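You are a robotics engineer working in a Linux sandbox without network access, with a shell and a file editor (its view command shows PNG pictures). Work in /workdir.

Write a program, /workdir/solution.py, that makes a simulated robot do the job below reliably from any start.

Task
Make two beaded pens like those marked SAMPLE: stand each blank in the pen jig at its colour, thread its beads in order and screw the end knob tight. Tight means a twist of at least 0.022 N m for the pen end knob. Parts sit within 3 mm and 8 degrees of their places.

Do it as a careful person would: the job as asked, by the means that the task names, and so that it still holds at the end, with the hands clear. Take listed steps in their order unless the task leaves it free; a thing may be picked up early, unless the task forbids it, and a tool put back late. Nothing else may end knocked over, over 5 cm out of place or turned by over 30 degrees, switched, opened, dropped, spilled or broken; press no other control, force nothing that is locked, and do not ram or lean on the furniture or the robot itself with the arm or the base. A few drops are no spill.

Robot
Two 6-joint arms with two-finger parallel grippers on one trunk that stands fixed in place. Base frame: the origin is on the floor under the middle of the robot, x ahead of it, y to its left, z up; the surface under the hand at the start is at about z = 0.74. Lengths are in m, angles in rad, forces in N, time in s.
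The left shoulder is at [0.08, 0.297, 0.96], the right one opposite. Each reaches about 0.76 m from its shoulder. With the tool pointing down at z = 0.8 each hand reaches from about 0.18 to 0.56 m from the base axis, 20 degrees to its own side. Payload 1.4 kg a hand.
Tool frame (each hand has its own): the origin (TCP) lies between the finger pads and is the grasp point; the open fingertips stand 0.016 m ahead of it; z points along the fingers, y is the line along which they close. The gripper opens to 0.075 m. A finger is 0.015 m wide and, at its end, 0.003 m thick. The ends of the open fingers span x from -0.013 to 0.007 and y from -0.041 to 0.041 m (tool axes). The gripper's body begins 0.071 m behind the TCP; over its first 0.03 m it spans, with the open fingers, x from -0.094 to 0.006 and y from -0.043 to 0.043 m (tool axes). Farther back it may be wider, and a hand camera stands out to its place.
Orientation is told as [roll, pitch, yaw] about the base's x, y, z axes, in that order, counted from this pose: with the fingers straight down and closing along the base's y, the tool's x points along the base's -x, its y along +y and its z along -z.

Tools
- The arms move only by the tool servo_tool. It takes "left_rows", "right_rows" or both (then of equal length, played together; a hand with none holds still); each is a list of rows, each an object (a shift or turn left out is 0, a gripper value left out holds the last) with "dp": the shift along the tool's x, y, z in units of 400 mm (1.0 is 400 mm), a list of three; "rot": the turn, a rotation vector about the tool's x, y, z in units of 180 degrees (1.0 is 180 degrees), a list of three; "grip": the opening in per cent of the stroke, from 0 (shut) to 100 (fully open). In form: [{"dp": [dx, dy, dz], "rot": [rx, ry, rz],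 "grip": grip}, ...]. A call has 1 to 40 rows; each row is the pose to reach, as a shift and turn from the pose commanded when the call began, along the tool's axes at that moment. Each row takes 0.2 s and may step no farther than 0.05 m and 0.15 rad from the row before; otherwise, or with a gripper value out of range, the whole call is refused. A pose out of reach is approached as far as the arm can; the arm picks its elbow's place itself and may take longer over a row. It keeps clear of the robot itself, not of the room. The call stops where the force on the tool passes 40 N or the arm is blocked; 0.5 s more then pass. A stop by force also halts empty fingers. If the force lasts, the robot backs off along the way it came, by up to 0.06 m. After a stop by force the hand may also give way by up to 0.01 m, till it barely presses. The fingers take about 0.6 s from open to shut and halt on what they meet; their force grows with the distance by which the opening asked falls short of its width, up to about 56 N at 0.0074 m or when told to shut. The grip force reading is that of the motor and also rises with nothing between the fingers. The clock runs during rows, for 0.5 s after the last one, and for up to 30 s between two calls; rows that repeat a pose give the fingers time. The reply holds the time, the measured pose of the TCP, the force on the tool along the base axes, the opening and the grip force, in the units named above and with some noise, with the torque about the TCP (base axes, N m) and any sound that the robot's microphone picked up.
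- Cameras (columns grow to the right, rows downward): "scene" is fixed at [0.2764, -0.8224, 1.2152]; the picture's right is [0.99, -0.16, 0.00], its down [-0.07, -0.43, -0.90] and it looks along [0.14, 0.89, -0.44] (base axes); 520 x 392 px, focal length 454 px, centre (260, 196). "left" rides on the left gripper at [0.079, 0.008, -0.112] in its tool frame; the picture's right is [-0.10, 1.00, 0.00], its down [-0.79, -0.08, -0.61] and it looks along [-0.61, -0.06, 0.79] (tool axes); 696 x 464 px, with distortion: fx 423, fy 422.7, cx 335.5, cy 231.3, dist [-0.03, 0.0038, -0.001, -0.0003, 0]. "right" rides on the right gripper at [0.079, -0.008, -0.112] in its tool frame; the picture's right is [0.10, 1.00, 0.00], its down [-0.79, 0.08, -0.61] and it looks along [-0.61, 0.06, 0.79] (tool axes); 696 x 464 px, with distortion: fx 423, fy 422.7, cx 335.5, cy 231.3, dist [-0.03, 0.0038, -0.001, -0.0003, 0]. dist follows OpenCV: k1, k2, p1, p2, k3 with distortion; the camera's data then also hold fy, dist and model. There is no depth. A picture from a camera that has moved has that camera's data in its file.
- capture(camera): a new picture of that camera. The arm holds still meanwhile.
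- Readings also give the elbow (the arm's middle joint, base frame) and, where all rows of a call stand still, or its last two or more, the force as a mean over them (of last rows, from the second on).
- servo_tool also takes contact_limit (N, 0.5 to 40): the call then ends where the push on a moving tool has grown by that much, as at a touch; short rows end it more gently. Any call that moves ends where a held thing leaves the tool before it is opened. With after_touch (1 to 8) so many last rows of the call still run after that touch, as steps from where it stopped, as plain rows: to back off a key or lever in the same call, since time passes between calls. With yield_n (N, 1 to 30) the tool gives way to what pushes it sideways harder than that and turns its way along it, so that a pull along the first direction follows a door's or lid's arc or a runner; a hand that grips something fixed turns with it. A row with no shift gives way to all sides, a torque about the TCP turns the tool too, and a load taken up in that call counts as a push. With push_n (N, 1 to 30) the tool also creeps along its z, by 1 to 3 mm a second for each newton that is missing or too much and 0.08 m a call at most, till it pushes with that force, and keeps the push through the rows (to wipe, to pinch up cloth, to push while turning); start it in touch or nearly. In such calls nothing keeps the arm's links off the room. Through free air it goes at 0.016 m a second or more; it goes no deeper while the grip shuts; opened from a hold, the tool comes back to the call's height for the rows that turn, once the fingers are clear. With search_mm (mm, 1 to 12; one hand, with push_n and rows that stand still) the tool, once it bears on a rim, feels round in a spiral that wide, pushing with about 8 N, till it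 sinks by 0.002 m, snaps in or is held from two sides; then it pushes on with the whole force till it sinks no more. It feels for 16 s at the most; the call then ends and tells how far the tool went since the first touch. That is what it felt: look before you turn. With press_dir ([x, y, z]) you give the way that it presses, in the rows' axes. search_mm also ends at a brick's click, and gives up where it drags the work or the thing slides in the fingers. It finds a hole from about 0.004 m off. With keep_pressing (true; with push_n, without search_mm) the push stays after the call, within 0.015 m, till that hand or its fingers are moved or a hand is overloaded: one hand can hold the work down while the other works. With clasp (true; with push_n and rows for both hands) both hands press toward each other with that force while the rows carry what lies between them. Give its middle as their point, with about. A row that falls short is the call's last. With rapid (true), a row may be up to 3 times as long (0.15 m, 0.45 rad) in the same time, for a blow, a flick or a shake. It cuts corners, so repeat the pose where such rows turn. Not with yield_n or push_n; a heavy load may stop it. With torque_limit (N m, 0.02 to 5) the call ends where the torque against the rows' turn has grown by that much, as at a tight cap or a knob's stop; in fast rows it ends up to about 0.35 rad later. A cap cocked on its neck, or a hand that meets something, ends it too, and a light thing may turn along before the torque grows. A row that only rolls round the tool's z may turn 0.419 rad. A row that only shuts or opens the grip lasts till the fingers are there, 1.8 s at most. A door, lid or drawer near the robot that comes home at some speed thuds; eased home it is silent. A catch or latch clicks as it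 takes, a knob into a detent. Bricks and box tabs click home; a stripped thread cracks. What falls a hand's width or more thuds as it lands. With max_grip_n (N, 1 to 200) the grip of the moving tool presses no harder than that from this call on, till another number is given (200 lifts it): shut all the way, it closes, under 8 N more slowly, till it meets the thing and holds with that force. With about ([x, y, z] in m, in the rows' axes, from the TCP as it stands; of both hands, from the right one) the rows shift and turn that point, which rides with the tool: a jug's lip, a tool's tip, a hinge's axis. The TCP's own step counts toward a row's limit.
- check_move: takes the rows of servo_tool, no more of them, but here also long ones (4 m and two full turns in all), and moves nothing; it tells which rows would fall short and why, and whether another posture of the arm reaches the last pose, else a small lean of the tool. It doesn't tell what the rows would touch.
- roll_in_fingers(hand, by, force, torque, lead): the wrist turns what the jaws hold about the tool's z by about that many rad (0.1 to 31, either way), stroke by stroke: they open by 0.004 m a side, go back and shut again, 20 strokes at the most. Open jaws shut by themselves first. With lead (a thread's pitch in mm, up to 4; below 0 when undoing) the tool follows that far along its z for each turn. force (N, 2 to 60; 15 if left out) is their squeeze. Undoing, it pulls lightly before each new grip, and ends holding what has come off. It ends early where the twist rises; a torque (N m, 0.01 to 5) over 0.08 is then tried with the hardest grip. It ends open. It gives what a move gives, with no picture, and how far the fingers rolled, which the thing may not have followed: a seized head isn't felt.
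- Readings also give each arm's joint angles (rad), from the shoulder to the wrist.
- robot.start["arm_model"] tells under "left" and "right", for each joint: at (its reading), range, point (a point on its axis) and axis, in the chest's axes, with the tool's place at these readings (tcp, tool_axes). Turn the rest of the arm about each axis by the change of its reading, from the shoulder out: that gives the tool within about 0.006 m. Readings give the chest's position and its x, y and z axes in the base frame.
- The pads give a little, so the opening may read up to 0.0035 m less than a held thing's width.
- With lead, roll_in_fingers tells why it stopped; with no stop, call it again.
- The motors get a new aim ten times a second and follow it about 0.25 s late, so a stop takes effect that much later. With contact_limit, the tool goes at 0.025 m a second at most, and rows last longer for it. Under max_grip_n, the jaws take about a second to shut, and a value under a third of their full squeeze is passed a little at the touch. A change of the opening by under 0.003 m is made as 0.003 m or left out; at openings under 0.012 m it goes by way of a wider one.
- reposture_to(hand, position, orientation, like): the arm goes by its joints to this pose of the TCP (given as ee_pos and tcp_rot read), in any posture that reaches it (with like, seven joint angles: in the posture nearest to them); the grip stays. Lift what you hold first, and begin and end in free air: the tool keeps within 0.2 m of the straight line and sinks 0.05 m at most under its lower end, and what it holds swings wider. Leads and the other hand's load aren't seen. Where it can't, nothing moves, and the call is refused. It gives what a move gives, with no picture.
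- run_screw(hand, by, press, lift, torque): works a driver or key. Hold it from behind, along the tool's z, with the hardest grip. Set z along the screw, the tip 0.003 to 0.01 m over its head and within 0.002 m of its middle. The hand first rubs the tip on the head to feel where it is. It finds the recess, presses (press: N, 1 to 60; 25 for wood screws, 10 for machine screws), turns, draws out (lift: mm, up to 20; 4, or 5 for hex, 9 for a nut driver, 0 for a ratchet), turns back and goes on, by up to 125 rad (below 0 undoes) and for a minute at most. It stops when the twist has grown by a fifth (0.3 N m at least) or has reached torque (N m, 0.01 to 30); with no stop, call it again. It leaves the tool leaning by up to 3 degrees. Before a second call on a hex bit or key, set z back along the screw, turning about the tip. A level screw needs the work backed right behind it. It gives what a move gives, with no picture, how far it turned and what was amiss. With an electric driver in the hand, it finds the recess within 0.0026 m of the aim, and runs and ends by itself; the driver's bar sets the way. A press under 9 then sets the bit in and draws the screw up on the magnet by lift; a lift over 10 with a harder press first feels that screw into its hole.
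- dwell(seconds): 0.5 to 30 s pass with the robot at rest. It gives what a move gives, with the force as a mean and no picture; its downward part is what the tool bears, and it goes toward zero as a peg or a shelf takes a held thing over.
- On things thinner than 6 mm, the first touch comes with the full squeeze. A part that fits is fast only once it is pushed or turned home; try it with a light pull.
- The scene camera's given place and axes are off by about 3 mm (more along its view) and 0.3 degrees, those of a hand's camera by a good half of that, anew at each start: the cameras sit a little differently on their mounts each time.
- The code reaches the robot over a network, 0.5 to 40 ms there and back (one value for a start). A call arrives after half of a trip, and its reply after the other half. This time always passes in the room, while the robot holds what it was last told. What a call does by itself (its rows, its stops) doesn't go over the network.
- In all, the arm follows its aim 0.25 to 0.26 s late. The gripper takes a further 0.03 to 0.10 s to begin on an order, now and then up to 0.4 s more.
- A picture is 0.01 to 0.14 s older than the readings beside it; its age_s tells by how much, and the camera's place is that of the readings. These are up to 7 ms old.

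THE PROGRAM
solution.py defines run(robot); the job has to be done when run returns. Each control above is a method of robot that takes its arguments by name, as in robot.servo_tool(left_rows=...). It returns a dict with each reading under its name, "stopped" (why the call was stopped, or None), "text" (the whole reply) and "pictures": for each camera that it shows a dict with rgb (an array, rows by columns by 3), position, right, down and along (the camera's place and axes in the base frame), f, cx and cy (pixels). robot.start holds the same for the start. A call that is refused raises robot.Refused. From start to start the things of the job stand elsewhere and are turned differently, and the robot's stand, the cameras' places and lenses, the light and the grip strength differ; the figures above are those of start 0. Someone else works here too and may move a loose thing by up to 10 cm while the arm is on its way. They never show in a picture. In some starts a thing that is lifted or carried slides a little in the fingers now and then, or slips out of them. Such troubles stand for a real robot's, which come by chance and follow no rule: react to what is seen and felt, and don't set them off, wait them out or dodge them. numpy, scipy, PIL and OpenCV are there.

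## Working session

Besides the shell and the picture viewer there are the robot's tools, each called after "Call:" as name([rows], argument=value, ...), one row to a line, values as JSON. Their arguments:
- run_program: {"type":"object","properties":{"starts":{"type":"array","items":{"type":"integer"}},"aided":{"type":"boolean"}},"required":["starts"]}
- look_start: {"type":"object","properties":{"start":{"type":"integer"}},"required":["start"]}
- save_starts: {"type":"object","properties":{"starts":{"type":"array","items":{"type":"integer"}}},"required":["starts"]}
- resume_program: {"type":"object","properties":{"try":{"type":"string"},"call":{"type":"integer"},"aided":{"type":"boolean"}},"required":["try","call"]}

Start 0 reads:
time: 0.0
left_ee_pos: [0.3066, 0.2503, 0.9748]
left_tcp_rot: [0.007, 0.0, 0.004]
left_contact_force: [0.0, 0.3, -0.6]
left_wrist_torque: [-0.01, 0.0, 0.0]
left_finger_gap: 0.075
left_grip_force: 0.1
left_joint angles: [0.173, 0.086, 0.0, 1.756, 1.3, 1.576, 0.175]
left_elbow: [0.1018, 0.2931, 1.2231]
right_ee_pos: [0.3184, -0.0976, 0.9746]
right_tcp_rot: [0.003, 0.004, 0.002]
right_contact_force: [0.5, 0.2, -1.1]
right_wrist_torque: [-0.02, -0.01, 0.03]
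right_finger_gap: 0.075
right_grip_force: 0.0
right_joint angles: [0.588, 0.356, 0.0, 1.426, 1.36, 1.566, 0.586]
right_elbow: [0.1529, -0.2381, 1.2071]
chest position: [0.0001, -0.0001, 0.96]
chest axes: [[1.0, 0.0, 0.0], [0.0, 1.0, 0.0], [0.0, 0.0, 1.0]]
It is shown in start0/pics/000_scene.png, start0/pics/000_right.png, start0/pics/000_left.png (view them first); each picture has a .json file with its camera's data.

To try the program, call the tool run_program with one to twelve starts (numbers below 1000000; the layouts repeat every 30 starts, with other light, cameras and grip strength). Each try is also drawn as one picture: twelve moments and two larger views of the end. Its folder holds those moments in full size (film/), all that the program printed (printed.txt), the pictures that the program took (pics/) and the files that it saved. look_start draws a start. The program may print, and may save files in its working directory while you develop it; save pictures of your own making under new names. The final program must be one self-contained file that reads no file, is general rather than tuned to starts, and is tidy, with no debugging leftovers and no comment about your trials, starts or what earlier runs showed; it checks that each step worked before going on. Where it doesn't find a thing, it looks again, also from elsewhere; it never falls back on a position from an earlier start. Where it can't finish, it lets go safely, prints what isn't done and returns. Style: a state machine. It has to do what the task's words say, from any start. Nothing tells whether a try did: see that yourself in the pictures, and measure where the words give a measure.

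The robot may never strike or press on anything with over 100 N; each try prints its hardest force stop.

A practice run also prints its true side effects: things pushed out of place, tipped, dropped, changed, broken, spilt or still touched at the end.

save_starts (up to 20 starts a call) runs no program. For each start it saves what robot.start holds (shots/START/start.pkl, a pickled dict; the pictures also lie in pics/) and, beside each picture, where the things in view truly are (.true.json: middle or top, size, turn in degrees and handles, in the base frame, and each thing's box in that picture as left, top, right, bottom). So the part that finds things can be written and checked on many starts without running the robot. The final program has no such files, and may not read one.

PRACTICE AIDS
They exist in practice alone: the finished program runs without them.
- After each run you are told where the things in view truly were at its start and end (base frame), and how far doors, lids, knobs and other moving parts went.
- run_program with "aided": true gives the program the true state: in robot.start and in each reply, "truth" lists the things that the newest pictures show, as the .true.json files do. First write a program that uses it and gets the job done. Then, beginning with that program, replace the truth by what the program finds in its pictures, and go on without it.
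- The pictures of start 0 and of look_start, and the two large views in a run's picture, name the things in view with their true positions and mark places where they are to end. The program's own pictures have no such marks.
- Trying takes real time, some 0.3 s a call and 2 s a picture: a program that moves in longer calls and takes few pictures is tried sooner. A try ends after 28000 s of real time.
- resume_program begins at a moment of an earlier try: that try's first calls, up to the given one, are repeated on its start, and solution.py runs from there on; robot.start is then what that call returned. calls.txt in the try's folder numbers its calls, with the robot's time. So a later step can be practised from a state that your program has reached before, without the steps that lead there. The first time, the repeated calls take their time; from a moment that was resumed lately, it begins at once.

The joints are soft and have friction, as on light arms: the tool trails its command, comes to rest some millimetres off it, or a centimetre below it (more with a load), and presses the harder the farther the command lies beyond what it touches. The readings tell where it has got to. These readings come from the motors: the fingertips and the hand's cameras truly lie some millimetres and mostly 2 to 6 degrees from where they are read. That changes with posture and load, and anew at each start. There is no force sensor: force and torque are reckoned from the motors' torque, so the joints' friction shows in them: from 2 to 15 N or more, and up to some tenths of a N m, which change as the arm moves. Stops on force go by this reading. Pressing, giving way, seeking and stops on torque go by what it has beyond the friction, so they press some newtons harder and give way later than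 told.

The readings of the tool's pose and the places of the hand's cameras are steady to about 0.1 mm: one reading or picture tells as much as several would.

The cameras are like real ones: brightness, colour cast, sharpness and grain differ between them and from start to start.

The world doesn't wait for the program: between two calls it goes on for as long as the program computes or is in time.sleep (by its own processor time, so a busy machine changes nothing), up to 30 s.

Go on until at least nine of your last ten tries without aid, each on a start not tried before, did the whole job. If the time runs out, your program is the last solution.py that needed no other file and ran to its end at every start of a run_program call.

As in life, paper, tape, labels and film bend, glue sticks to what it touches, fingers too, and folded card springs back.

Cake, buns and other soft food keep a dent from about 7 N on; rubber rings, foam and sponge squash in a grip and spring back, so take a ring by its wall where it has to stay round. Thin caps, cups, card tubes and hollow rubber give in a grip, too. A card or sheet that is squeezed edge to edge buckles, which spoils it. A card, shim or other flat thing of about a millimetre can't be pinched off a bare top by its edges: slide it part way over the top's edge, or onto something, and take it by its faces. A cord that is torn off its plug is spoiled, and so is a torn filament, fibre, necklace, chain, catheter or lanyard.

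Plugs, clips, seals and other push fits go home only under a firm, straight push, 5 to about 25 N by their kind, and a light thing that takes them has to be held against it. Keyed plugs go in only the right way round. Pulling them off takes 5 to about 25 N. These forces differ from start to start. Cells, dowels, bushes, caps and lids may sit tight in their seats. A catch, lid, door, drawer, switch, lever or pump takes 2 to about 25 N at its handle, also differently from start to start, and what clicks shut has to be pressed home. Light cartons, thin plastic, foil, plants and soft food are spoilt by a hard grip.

```bash
cd /workdir; ls -laR . | head -50; cat start0/pics/*.json; nproc; free -g; python3 -c "import numpy, scipy, cv2, PIL; print(numpy.__version__, scipy.__version__, cv2.__version__, PIL.__version__)"; python3 --version
```

```text
.:
total 16
drwxr-xr-x  4 agent agent 4096 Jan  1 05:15 .
drwxr-xr-x 22 root  root  4096 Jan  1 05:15 ..
drwxr-xr-x  2 agent agent 4096 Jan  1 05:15 pics
drwxr-xr-x  3 agent agent 4096 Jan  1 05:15 start0

./pics:
total 8
drwxr-xr-x 2 agent agent 4096 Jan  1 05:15 .
drwxr-xr-x 4 agent agent 4096 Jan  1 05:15 ..

./start0:
total 12
drwxr-xr-x 3 agent agent 4096 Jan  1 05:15 .
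drwxr-xr-x 4 agent agent 4096 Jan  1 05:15 ..
drwxr-xr-x 2 agent agent 4096 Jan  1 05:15 pics

./start0/pics:
total 1084
drwxr-xr-x 2 agent agent   4096 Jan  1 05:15 .
drwxr-xr-x 3 agent agent   4096 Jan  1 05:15 ..
-rw-r--r-- 1 agent agent    272 Jan  1  1970 000_left.json
-rw-r--r-- 1 agent agent 401902 Jan  1  1970 000_left.png
-rw-r--r-- 1 agent agent    275 Jan  1  1970 000_right.json
-rw-r--r-- 1 agent agent 361262 Jan  1  1970 000_right.png
-rw-r--r-- 1 agent agent    198 Jan  1  1970 000_scene.json
-rw-r--r-- 1 agent agent 316391 Jan  1  1970 000_scene.png
{"position": [0.226, 0.2578, 1.0879], "right": [0.0942, 0.9955, 0.006], "down": [0.7867, -0.0781, 0.6122], "along": [0.61, -0.0529, -0.7906], "f": 423.0, "cx": 335.5, "cy": 231.3, "fy": 422.7, "dist": [-0.03, 0.0038, -0.001, -0.0003, 0], "model": "radial", "age_s": 0.028}{"position": [0.2397, -0.1055, 1.0868], "right": [-0.0996, 0.995, 0.0038], "down": [0.7887, 0.0767, 0.6099], "along": [0.6066, 0.0637, -0.7925], "f": 423.0, "cx": 335.5, "cy": 231.3, "fy": 422.7, "dist": [-0.03, 0.0038, -0.001, -0.0003, 0], "model": "radial", "age_s": 0.034}{"position": [0.2764, -0.8224, 1.2152], "right": [0.9877, -0.1564, 0.0], "down": [-0.0689, -0.4348, -0.8979], "along": [0.1404, 0.8869, -0.4402], "f": 454.4, "cx": 260.0, "cy": 196.0, "age_s": 0.05}2
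               total        used        free      shared  buff/cache   available
Mem:               3           0           3           0           0           3
Swap:              0           0           0
2.3.5 1.16.1 4.12.0 12.3.0
Python 3.13.15
```

View /workdir/start0/pics/000_scene.png

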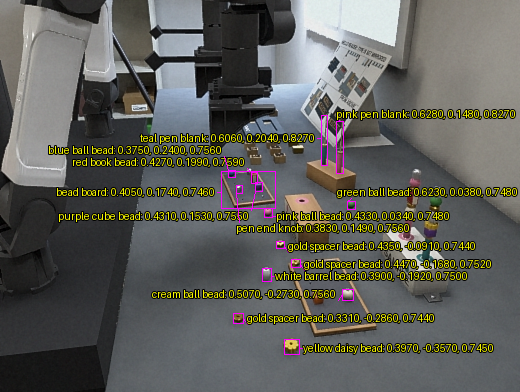

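View /workdir/start0/pics/000_right.png

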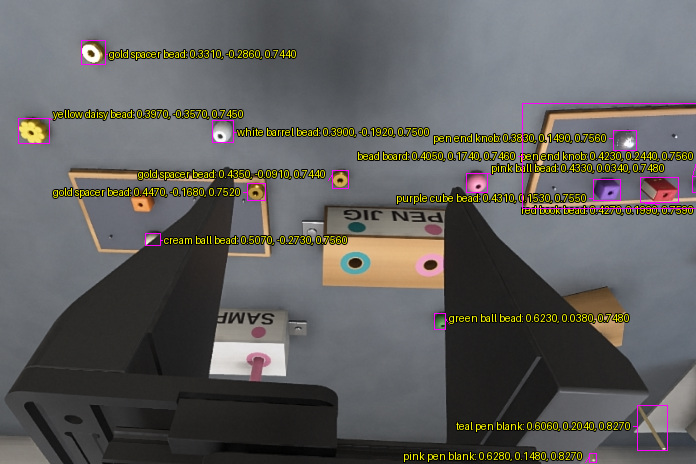

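View /workdir/start0/pics/000_left.png

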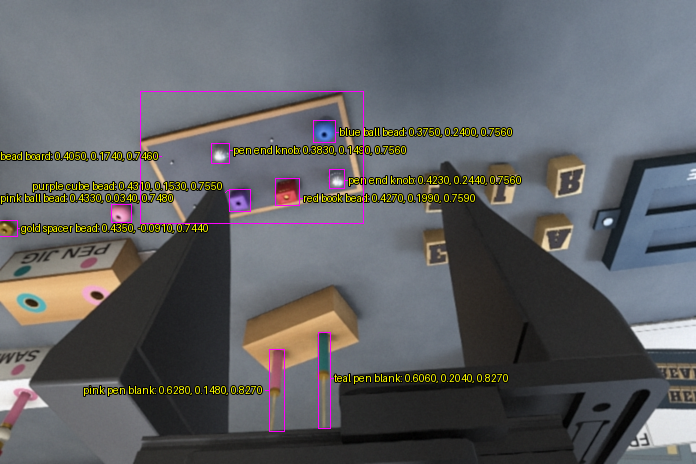

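Call:
save_starts(starts=[0,1,2,3,4,5,6,7,8,9,10,11,12,13,14,15,16,17,18,19])

```text
shots/0: start.pkl, pics/000_scene.true.json, pics/000_right.true.json, pics/000_left.true.json
shots/1: start.pkl, pics/000_scene.true.json, pics/000_right.true.json, pics/000_left.true.json
shots/2: start.pkl, pics/000_scene.true.json, pics/000_right.true.json, pics/000_left.true.json
shots/3: start.pkl, pics/000_scene.true.json, pics/000_right.true.json, pics/000_left.true.json
shots/4: start.pkl, pics/000_scene.true.json, pics/000_right.true.json, pics/000_left.true.json
shots/5: start.pkl, pics/000_scene.true.json, pics/000_right.true.json, pics/000_left.true.json
shots/6: start.pkl, pics/000_scene.true.json, pics/000_right.true.json, pics/000_left.true.json
shots/7: start.pkl, pics/000_scene.true.json, pics/000_right.true.json, pics/000_left.true.json
shots/8: start.pkl, pics/000_scene.true.json, pics/000_right.true.json, pics/000_left.true.json
shots/9: start.pkl, pics/000_scene.true.json, pics/000_right.true.json, pics/000_left.true.json
shots/10: start.pkl, pics/000_scene.true.json, pics/000_right.true.json, pics/000_left.true.json
shots/11: start.pkl, pics/000_scene.true.json, pics/000_right.true.json, pics/000_left.true.json
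shots/12: start.pkl, pics/000_scene.true.json, pics/000_right.true.json, pics/000_left.true.json
shots/13: start.pkl, pics/000_scene.true.json, pics/000_right.true.json, pics/000_left.true.json
shots/14: start.pkl, pics/000_scene.true.json, pics/000_right.true.json, pics/000_left.true.json
shots/15: start.pkl, pics/000_scene.true.json, pics/000_right.true.json, pics/000_left.true.json
shots/16: start.pkl, pics/000_scene.true.json, pics/000_right.true.json, pics/000_left.true.json
shots/17: start.pkl, pics/000_scene.true.json, pics/000_right.true.json, pics/000_left.true.json
shots/18: start.pkl, pics/000_scene.true.json, pics/000_right.true.json, pics/000_left.true.json
shots/19: start.pkl, pics/000_scene.true.json, pics/000_right.true.json, pics/000_left.true.json
```

Call:
look_start(start=1)

```text
time: 0.0
left_ee_pos: [0.2633, 0.4569, 1.0157]
left_tcp_rot: [0.003, -0.007, 0.0]
left_contact_force: [-0.3, -0.7, -1.0]
left_wrist_torque: [-0.03, -0.04, 0.0]
left_finger_gap: 0.0749
left_grip_force: 0.1
left_joint angles: [-0.565, 0.08, 0.0, 1.599, 1.454, 1.571, -0.565]
left_elbow: [0.0951, 0.3218, 1.223]
right_ee_pos: [0.3159, -0.1075, 0.9749]
right_tcp_rot: [-0.005, 0.002, 0.004]
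right_contact_force: [-0.6, -0.6, -0.9]
right_wrist_torque: [0.03, -0.05, 0.01]
right_finger_gap: 0.0749
right_grip_force: 0.1
right_joint angles: [0.572, 0.328, 0.0, 1.463, 1.354, 1.574, 0.569]
right_elbow: [0.148, -0.2429, 1.2101]
chest position: [0.0001, -0.0001, 0.9599]
chest axes: [[1.0, 0.0, 0.0], [0.0, 1.0, 0.0], [0.0, 0.0, 1.0]]
pictures: runs/002_start1/pics/000_scene.png, runs/002_start1/pics/000_right.png, runs/002_start1/pics/000_left.png
```

Call:
save_starts(starts=[20,21,22,23,24,25,26,27,28,29])

```text
shots/20: start.pkl, pics/000_scene.true.json, pics/000_right.true.json, pics/000_left.true.json
shots/21: start.pkl, pics/000_scene.true.json, pics/000_right.true.json, pics/000_left.true.json
shots/22: start.pkl, pics/000_scene.true.json, pics/000_right.true.json, pics/000_left.true.json
shots/23: start.pkl, pics/000_scene.true.json, pics/000_right.true.json, pics/000_left.true.json
shots/24: start.pkl, pics/000_scene.true.json, pics/000_right.true.json, pics/000_left.true.json
shots/25: start.pkl, pics/000_scene.true.json, pics/000_right.true.json, pics/000_left.true.json
shots/26: start.pkl, pics/000_scene.true.json, pics/000_right.true.json, pics/000_left.true.json
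shots/27: start.pkl, pics/000_scene.true.json, pics/000_right.true.json, pics/000_left.true.json
shots/28: start.pkl, pics/000_scene.true.json, pics/000_right.true.json, pics/000_left.true.json
shots/29: start.pkl, pics/000_scene.true.json, pics/000_right.true.json, pics/000_left.true.json
```

```bash
cd /workdir; ls -R shots/0; for c in scene right left; do echo $c; cat shots/0/pics/000_$c.true.json; echo; done; python3 -c "
import pickle
d=pickle.load(open('shots/0/start.pkl','rb'))
for k,v in d.items():
    if k=='pictures':
        for c,p in v.items(): print(c,{a:(b if a!='rgb' else b.shape) for a,b in p.items()})
    else: print(k,':',v)
"
```

```text
shots/0:
pics
start.pkl

shots/0/pics:
000_left.json
000_left.png
000_left.true.json
000_right.json
000_right.png
000_right.true.json
000_scene.json
000_scene.png
000_scene.true.json
scene
{"time_s": 0.0, "things": [{"name": "pink pen blank", "centre": [0.628, 0.148, 0.827], "size": [0.012, 0.012, 0.164], "yaw": -69.0, "tilt": 0, "foot_top_z": [0.745, 0.909], "box": [336, 121, 343, 173]}, {"name": "cream ball bead", "centre": [0.507, -0.273, 0.756], "size": [0.018, 0.018, 0.016], "yaw": -90.0, "tilt": 0, "foot_top_z": [0.748, 0.764], "box": [342, 289, 353, 300]}, {"name": "gold spacer bead", "centre": [0.331, -0.286, 0.744], "size": [0.016, 0.016, 0.008], "yaw": -99.0, "tilt": 0, "foot_top_z": [0.74, 0.748], "box": [233, 313, 243, 323]}, {"name": "red book bead", "centre": [0.427, 0.199, 0.759], "size": [0.018, 0.012, 0.022], "yaw": -85.0, "tilt": 0, "foot_top_z": [0.748, 0.77], "box": [251, 172, 257, 183]}, {"name": "gold spacer bead", "centre": [0.435, -0.091, 0.744], "size": [0.016, 0.016, 0.008], "yaw": 151.0, "tilt": 0, "foot_top_z": [0.74, 0.748], "box": [276, 241, 284, 248]}, {"name": "pink ball bead", "centre":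 [0.433, 0.034, 0.748], "size": [0.018, 0.018, 0.016], "yaw": 176.0, "tilt": 0, "foot_top_z": [0.74, 0.756], "box": [264, 208, 272, 217]}, {"name": "teal pen blank", "centre": [0.606, 0.204, 0.827], "size": [0.012, 0.012, 0.164], "yaw": -69.0, "tilt": 0, "foot_top_z": [0.745, 0.909], "box": [321, 115, 327, 165]}, {"name": "purple cube bead", "centre": [0.431, 0.153, 0.755], "size": [0.015, 0.015, 0.015], "yaw": -85.0, "tilt": 0, "foot_top_z": [0.748, 0.763], "box": [255, 182, 262, 191]}, {"name": "yellow daisy bead", "centre": [0.397, -0.357, 0.745], "size": [0.021, 0.021, 0.01], "yaw": 22.0, "tilt": 0, "foot_top_z": [0.74, 0.75], "box": [284, 339, 299, 354]}, {"name": "white barrel bead", "centre": [0.39, -0.192, 0.75], "size": [0.015, 0.015, 0.021], "yaw": 99.0, "tilt": 0, "foot_top_z": [0.74, 0.761], "box": [262, 268, 271, 281]}, {"name": "gold spacer bead", "centre": [0.447, -0.168, 0.752], "size": [0.016, 0.016, 0.008], "yaw": 131.0, "tilt": 0, "foot_top_z": [0.748, 0.756], "box": [291, 259, 300, 267]}, {"name": "green ball bead", "centre": [0.623, 0.038, 0.748], "size": [0.018, 0.018, 0.016], "yaw": 132.0, "tilt": 0, "foot_top_z": [0.74, 0.756], "box": [347, 201, 355, 209]}, {"name": "pen end knob", "centre": [0.423, 0.244, 0.756], "size": [0.014, 0.014, 0.016], "yaw": -85.0, "tilt": 0, "foot_top_z": [0.748, 0.763]}, {"name": "pen end knob", "centre": [0.383, 0.149, 0.756], "size": [0.014, 0.014, 0.016], "yaw": -85.0, "tilt": 0, "foot_top_z": [0.748, 0.763], "box": [236, 185, 242, 193]}, {"name": "blue ball bead", "centre": [0.375, 0.24, 0.756], "size": [0.018, 0.018, 0.016], "yaw": -85.0, "tilt": 0, "foot_top_z": [0.748, 0.764], "box": [228, 170, 235, 177]}, {"name": "bead board", "centre": [0.405, 0.174, 0.746], "size": [0.18, 0.095, 0.012], "yaw": -85.0, "tilt":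 0, "foot_top_z": [0.74, 0.752], "box": [221, 171, 275, 208]}]}
right
{"time_s": 0.0, "things": [{"name": "pink pen blank", "centre": [0.628, 0.148, 0.827], "size": [0.012, 0.012, 0.164], "yaw": -69.0, "tilt": 0, "foot_top_z": [0.745, 0.909], "box": [589, 453, 596, 462]}, {"name": "cream ball bead", "centre": [0.507, -0.273, 0.756], "size": [0.018, 0.018, 0.016], "yaw": -90.0, "tilt": 0, "foot_top_z": [0.748, 0.764], "box": [145, 233, 160, 245]}, {"name": "gold spacer bead", "centre": [0.331, -0.286, 0.744], "size": [0.016, 0.016, 0.008], "yaw": -99.0, "tilt": 0, "foot_top_z": [0.74, 0.748], "box": [81, 40, 105, 64]}, {"name": "red book bead", "centre": [0.427, 0.199, 0.759], "size": [0.018, 0.012, 0.022], "yaw": -85.0, "tilt": 0, "foot_top_z": [0.748, 0.77], "box": [640, 177, 678, 202]}, {"name": "gold spacer bead", "centre": [0.435, -0.091, 0.744], "size": [0.016, 0.016, 0.008], "yaw": 151.0, "tilt": 0, "foot_top_z": [0.74, 0.748], "box": [332, 170, 348, 188]}, {"name": "pink ball bead", "centre": [0.433, 0.034, 0.748], "size": [0.018, 0.018, 0.016], "yaw": 176.0, "tilt": 0, "foot_top_z": [0.74, 0.756], "box": [466, 173, 487, 192]}, {"name": "teal pen blank", "centre": [0.606, 0.204, 0.827], "size": [0.012, 0.012, 0.164], "yaw": -69.0, "tilt": 0, "foot_top_z": [0.745, 0.909], "box": [637, 405, 667, 450]}, {"name": "purple cube bead", "centre": [0.431, 0.153, 0.755], "size": [0.015, 0.015, 0.015], "yaw": -85.0, "tilt": 0, "foot_top_z": [0.748, 0.763], "box": [593, 179, 620, 200]}, {"name": "yellow daisy bead", "centre": [0.397, -0.357, 0.745], "size": [0.021, 0.021, 0.01], "yaw": 22.0, "tilt": 0, "foot_top_z": [0.74, 0.75], "box": [18, 118, 49, 143]}, {"name": "white barrel bead", "centre": [0.39, -0.192, 0.75], "size": [0.015, 0.015, 0.021], "yaw": 99.0, "tilt": 0, "foot_top_z":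 [0.74, 0.761], "box": [212, 120, 233, 142]}, {"name": "gold spacer bead", "centre": [0.447, -0.168, 0.752], "size": [0.016, 0.016, 0.008], "yaw": 131.0, "tilt": 0, "foot_top_z": [0.748, 0.756], "box": [247, 183, 265, 200]}, {"name": "green ball bead", "centre": [0.623, 0.038, 0.748], "size": [0.018, 0.018, 0.016], "yaw": 132.0, "tilt": 0, "foot_top_z": [0.74, 0.756], "box": [434, 313, 445, 329]}, {"name": "pen end knob", "centre": [0.423, 0.244, 0.756], "size": [0.014, 0.014, 0.016], "yaw": -85.0, "tilt": 0, "foot_top_z": [0.748, 0.763], "box": [692, 176, 701, 192]}, {"name": "pen end knob", "centre": [0.383, 0.149, 0.756], "size": [0.014, 0.014, 0.016], "yaw": -85.0, "tilt": 0, "foot_top_z": [0.748, 0.763], "box": [613, 130, 636, 150]}, {"name": "blue ball bead", "centre": [0.375, 0.24, 0.756], "size": [0.018, 0.018, 0.016], "yaw": -85.0, "tilt": 0, "foot_top_z": [0.748, 0.764]}, {"name": "bead board", "centre": [0.405, 0.174, 0.746], "size": [0.18, 0.095, 0.012], "yaw": -85.0, "tilt": 0, "foot_top_z": [0.74, 0.752], "box": [522, 103, 701, 208]}]}
left
{"time_s": 0.0, "things": [{"name": "pink pen blank", "centre": [0.628, 0.148, 0.827], "size": [0.012, 0.012, 0.164], "yaw": -69.0, "tilt": 0, "foot_top_z": [0.745, 0.909], "box": [269, 349, 284, 431]}, {"name": "cream ball bead", "centre": [0.507, -0.273, 0.756], "size": [0.018, 0.018, 0.016], "yaw": -90.0, "tilt": 0, "foot_top_z": [0.748, 0.764]}, {"name": "gold spacer bead", "centre": [0.331, -0.286, 0.744], "size": [0.016, 0.016, 0.008], "yaw": -99.0, "tilt": 0, "foot_top_z": [0.74, 0.748]}, {"name": "red book bead", "centre": [0.427, 0.199, 0.759], "size": [0.018, 0.012, 0.022], "yaw": -85.0, "tilt": 0, "foot_top_z": [0.748, 0.77], "box": [275, 178, 299, 205]}, {"name": "gold spacer bead", "centre": [0.435, -0.091,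 0.744], "size": [0.016, 0.016, 0.008], "yaw": 151.0, "tilt": 0, "foot_top_z": [0.74, 0.748], "box": [-4, 220, 17, 236]}, {"name": "pink ball bead", "centre": [0.433, 0.034, 0.748], "size": [0.018, 0.018, 0.016], "yaw": 176.0, "tilt": 0, "foot_top_z": [0.74, 0.756], "box": [111, 204, 131, 222]}, {"name": "teal pen blank", "centre": [0.606, 0.204, 0.827], "size": [0.012, 0.012, 0.164], "yaw": -69.0, "tilt": 0, "foot_top_z": [0.745, 0.909], "box": [318, 332, 330, 428]}, {"name": "purple cube bead", "centre": [0.431, 0.153, 0.755], "size": [0.015, 0.015, 0.015], "yaw": -85.0, "tilt": 0, "foot_top_z": [0.748, 0.763], "box": [229, 189, 250, 211]}, {"name": "yellow daisy bead", "centre": [0.397, -0.357, 0.745], "size": [0.021, 0.021, 0.01], "yaw": 22.0, "tilt": 0, "foot_top_z": [0.74, 0.75]}, {"name": "white barrel bead", "centre": [0.39, -0.192, 0.75], "size": [0.015, 0.015, 0.021], "yaw": 99.0, "tilt": 0, "foot_top_z": [0.74, 0.761]}, {"name": "gold spacer bead", "centre": [0.447, -0.168, 0.752], "size": [0.016, 0.016, 0.008], "yaw": 131.0, "tilt": 0, "foot_top_z": [0.748, 0.756]}, {"name": "green ball bead", "centre": [0.623, 0.038, 0.748], "size": [0.018, 0.018, 0.016], "yaw": 132.0, "tilt": 0, "foot_top_z": [0.74, 0.756]}, {"name": "pen end knob", "centre": [0.423, 0.244, 0.756], "size": [0.014, 0.014, 0.016], "yaw": -85.0, "tilt": 0, "foot_top_z": [0.748, 0.763], "box": [329, 169, 344, 188]}, {"name": "pen end knob", "centre": [0.383, 0.149, 0.756], "size": [0.014, 0.014, 0.016], "yaw": -85.0, "tilt": 0, "foot_top_z": [0.748, 0.763], "box": [211, 143, 229, 163]}, {"name": "blue ball bead", "centre": [0.375, 0.24, 0.756], "size": [0.018, 0.018, 0.016], "yaw": -85.0, "tilt": 0, "foot_top_z": [0.748, 0.764], "box": [313, 120, 335, 142]}, {"name": "bead board", "centre": [0.405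, 0.174, 0.746], "size": [0.18, 0.095, 0.012], "yaw": -85.0, "tilt": 0, "foot_top_z": [0.74, 0.752], "box": [140, 91, 363, 223]}]}
stopped : None
text : time: 0.0
left_ee_pos: [0.3066, 0.2503, 0.9748]
left_tcp_rot: [0.007, 0.0, 0.004]
left_contact_force: [0.0, 0.3, -0.6]
left_wrist_torque: [-0.01, 0.0, 0.0]
left_finger_gap: 0.075
left_grip_force: 0.1
left_joint angles: [0.173, 0.086, 0.0, 1.756, 1.3, 1.576, 0.175]
left_elbow: [0.1018, 0.2931, 1.2231]
right_ee_pos: [0.3184, -0.0976, 0.9746]
right_tcp_rot: [0.003, 0.004, 0.002]
right_contact_force: [0.5, 0.2, -1.1]
right_wrist_torque: [-0.02, -0.01, 0.03]
right_finger_gap: 0.075
right_grip_force: 0.0
right_joint angles: [0.588, 0.356, 0.0, 1.426, 1.36, 1.566, 0.586]
right_elbow: [0.1529, -0.2381, 1.2071]
chest position: [0.0001, -0.0001, 0.96]
chest axes: [[1.0, 0.0, 0.0], [0.0, 1.0, 0.0], [0.0, 0.0, 1.0]]
time : 0.0
left_ee_pos : [0.3066, 0.2503, 0.9748]
left_tcp_rot : [0.007, 0.0, 0.004]
left_contact_force : [0.0, 0.3, -0.6]
left_wrist_torque : [-0.01, 0.0, 0.0]
left_finger_gap : 0.075
left_grip_force : 0.1
left_joint angles : [0.173, 0.086, 0.0, 1.756, 1.3, 1.576, 0.175]
left_elbow : [0.1018, 0.2931, 1.2231]
right_ee_pos : [0.3184, -0.0976, 0.9746]
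right_tcp_rot : [0.003, 0.004, 0.002]
right_contact_force : [0.5, 0.2, -1.1]
right_wrist_torque : [-0.02, -0.01, 0.03]
right_finger_gap : 0.075
right_grip_force : 0.0
right_joint angles : [0.588, 0.356, 0.0, 1.426, 1.36, 1.566, 0.586]
right_elbow : [0.1529, -0.2381, 1.2071]
chest position : [0.0001, -0.0001, 0.96]
chest axes : [[1.0, 0.0, 0.0], [0.0, 1.0, 0.0], [0.0, 0.0, 1.0]]
scene {'position': array([ 0.2764, -0.8224,  1.2152]), 'right': array([ 0.9877, -0.1564,  0.    ]), 'down': array([-0.0689, -0.4348, -0.8979]), 'along': array([ 0.1404,  0.8869, -0.4402]), 'f': 454.4, 'cx': 260.0, 'cy': 196.0, 'age_s': 0.05, 'rgb': (392, 520, 3)}
right {'position': array([ 0.2397, -0.1055,  1.0868]), 'right': array([-0.0996,  0.995 ,  0.0038]), 'down': array([0.7887, 0.0767, 0.6099]), 'along': array([ 0.6066,  0.0637, -0.7925]), 'f': 423.0, 'cx': 335.5, 'cy': 231.3, 'fy': 422.7, 'dist': array([-0.03  ,  0.0038, -0.001 , -0.0003,  0.    ]), 'model': 'radial', 'age_s': 0.034, 'rgb': (464, 696, 3)}
left {'position': array([0.226 , 0.2578, 1.0879]), 'right': array([0.0942, 0.9955, 0.006 ]), 'down': array([ 0.7867, -0.0781,  0.6122]), 'along': array([ 0.61  , -0.0529, -0.7906]), 'f': 423.0, 'cx': 335.5, 'cy': 231.3, 'fy': 422.7, 'dist': array([-0.03  ,  0.0038, -0.001 , -0.0003,  0.    ]), 'model': 'radial', 'age_s': 0.028, 'rgb': (464, 696, 3)}
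arm_model : {'left': {'at': [0.17209, 0.08622, 0.0, 1.7565, 1.29992, 1.5769, 0.17506], 'range': [[-2.58309, 3.01942], [-1.53589, 2.05949], [0.0, 0.0], [0.03491, 3.05433], [-1.53589, 1.53589], [0.03491, 3.10669], [-2.05949, 2.05949]], 'point': [[0.06, 0.3, -0.0409], [0.0797, 0.2965, 0.0], [0.0797, 0.2965, 0.0], [0.1021, 0.2927, 0.263], [0.3505, 0.2495, 0.255], [0.3893, 0.2427, 0.181], [0.3504, 0.2497, 0.1457]], 'axis': [[0.0, 0.0, -1.0], [0.1713, 0.9852, 0.0], [0.0, 0.0, 0.0], [0.1713, 0.9852, 0.0], [0.1713, 0.9852, 0.0], [0.9852, -0.1713, -0.0011], [0.0, -0.0061, 1.0]], 'slides': [False, False, False, False, False, False, False], 'tcp': [0.3064, 0.2504, 0.0147], 'tool_axes': [[-1.0, -0.0029, 0.0], [-0.0029, 1.0, 0.0061], [0.0, 0.0061, -1.0]]}, 'right': {'at': [0.58765, 0.35605, 0.0, 1.42593, 1.36048, 1.56573, 0.58608], 'range': [[-2.58309, 3.01942], [-1.53589, 2.05949], [0.0, 0.0], [0.03491, 3.05433], [-1.53589, 1.53589], [0.03491, 3.10669], [-2.05949, 2.05949]], 'point': [[0.06, -0.3, -0.0409], [0.0766, -0.2889, 0.0], [0.0766, -0.2889, 0.0], [0.1532, -0.2379, 0.2474], [0.363, -0.0981, 0.2548], [0.3959, -0.0762, 0.1807], [0.3629, -0.098, 0.1455]], 'axis': [[0.0, 0.0, 1.0], [-0.5545, 0.8322, 0.0], [0.0, 0.0, 0.0], [-0.5545, 0.8322, 0.0], [-0.5545, 0.8322, 0.0], [-0.8322, -0.5545, 0.0008], [-0.0035, 0.0038, -1.0]], 'slides': [False, False, False, False, False, False, False], 'tcp': [0.3184, -0.0976, 0.0146], 'tool_axes': [[-1.0, -0.0016, 0.0035], [-0.0016, 1.0, 0.0038], [-0.0035, 0.0038, -1.0]]}}
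```

View /workdir/runs/002_start1/pics/000_scene.png

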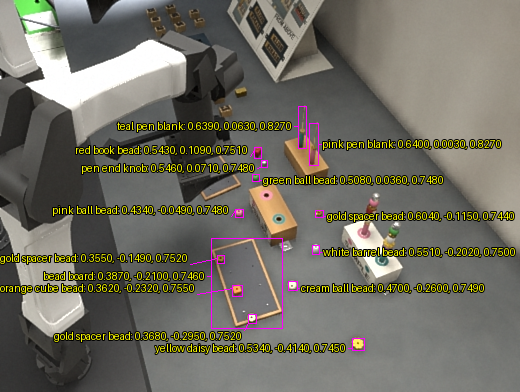

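```bash
cd /workdir; mkdir -p tmp; cat > tmp/mont.py <<'E'
import pickle,cv2,numpy as np,sys
def load(s): return pickle.load(open(f'/workdir/shots/{s}/start.pkl','rb'))
for k in range(3):
    ims=[load(s)['pictures']['scene']['rgb'] for s in range(k*12,min(30,k*12+12))]
    while len(ims)%4: ims.append(ims[0]*0)
    rows=[np.hstack(ims[i:i+4]) for i in range(0,len(ims),4)]
    cv2.imwrite(f'/workdir/tmp/scenes{k}.png',np.vstack(rows)[...,::-1])
im=load(0)['pictures']['scene']['rgb']
cv2.imwrite('/workdir/tmp/s0big.png',cv2.resize(im[100:370,200:470],None,fx=4,fy=4,interpolation=cv2.INTER_CUBIC)[...,::-1])
E
python3 tmp/mont.py
```

```text
(no output)
```

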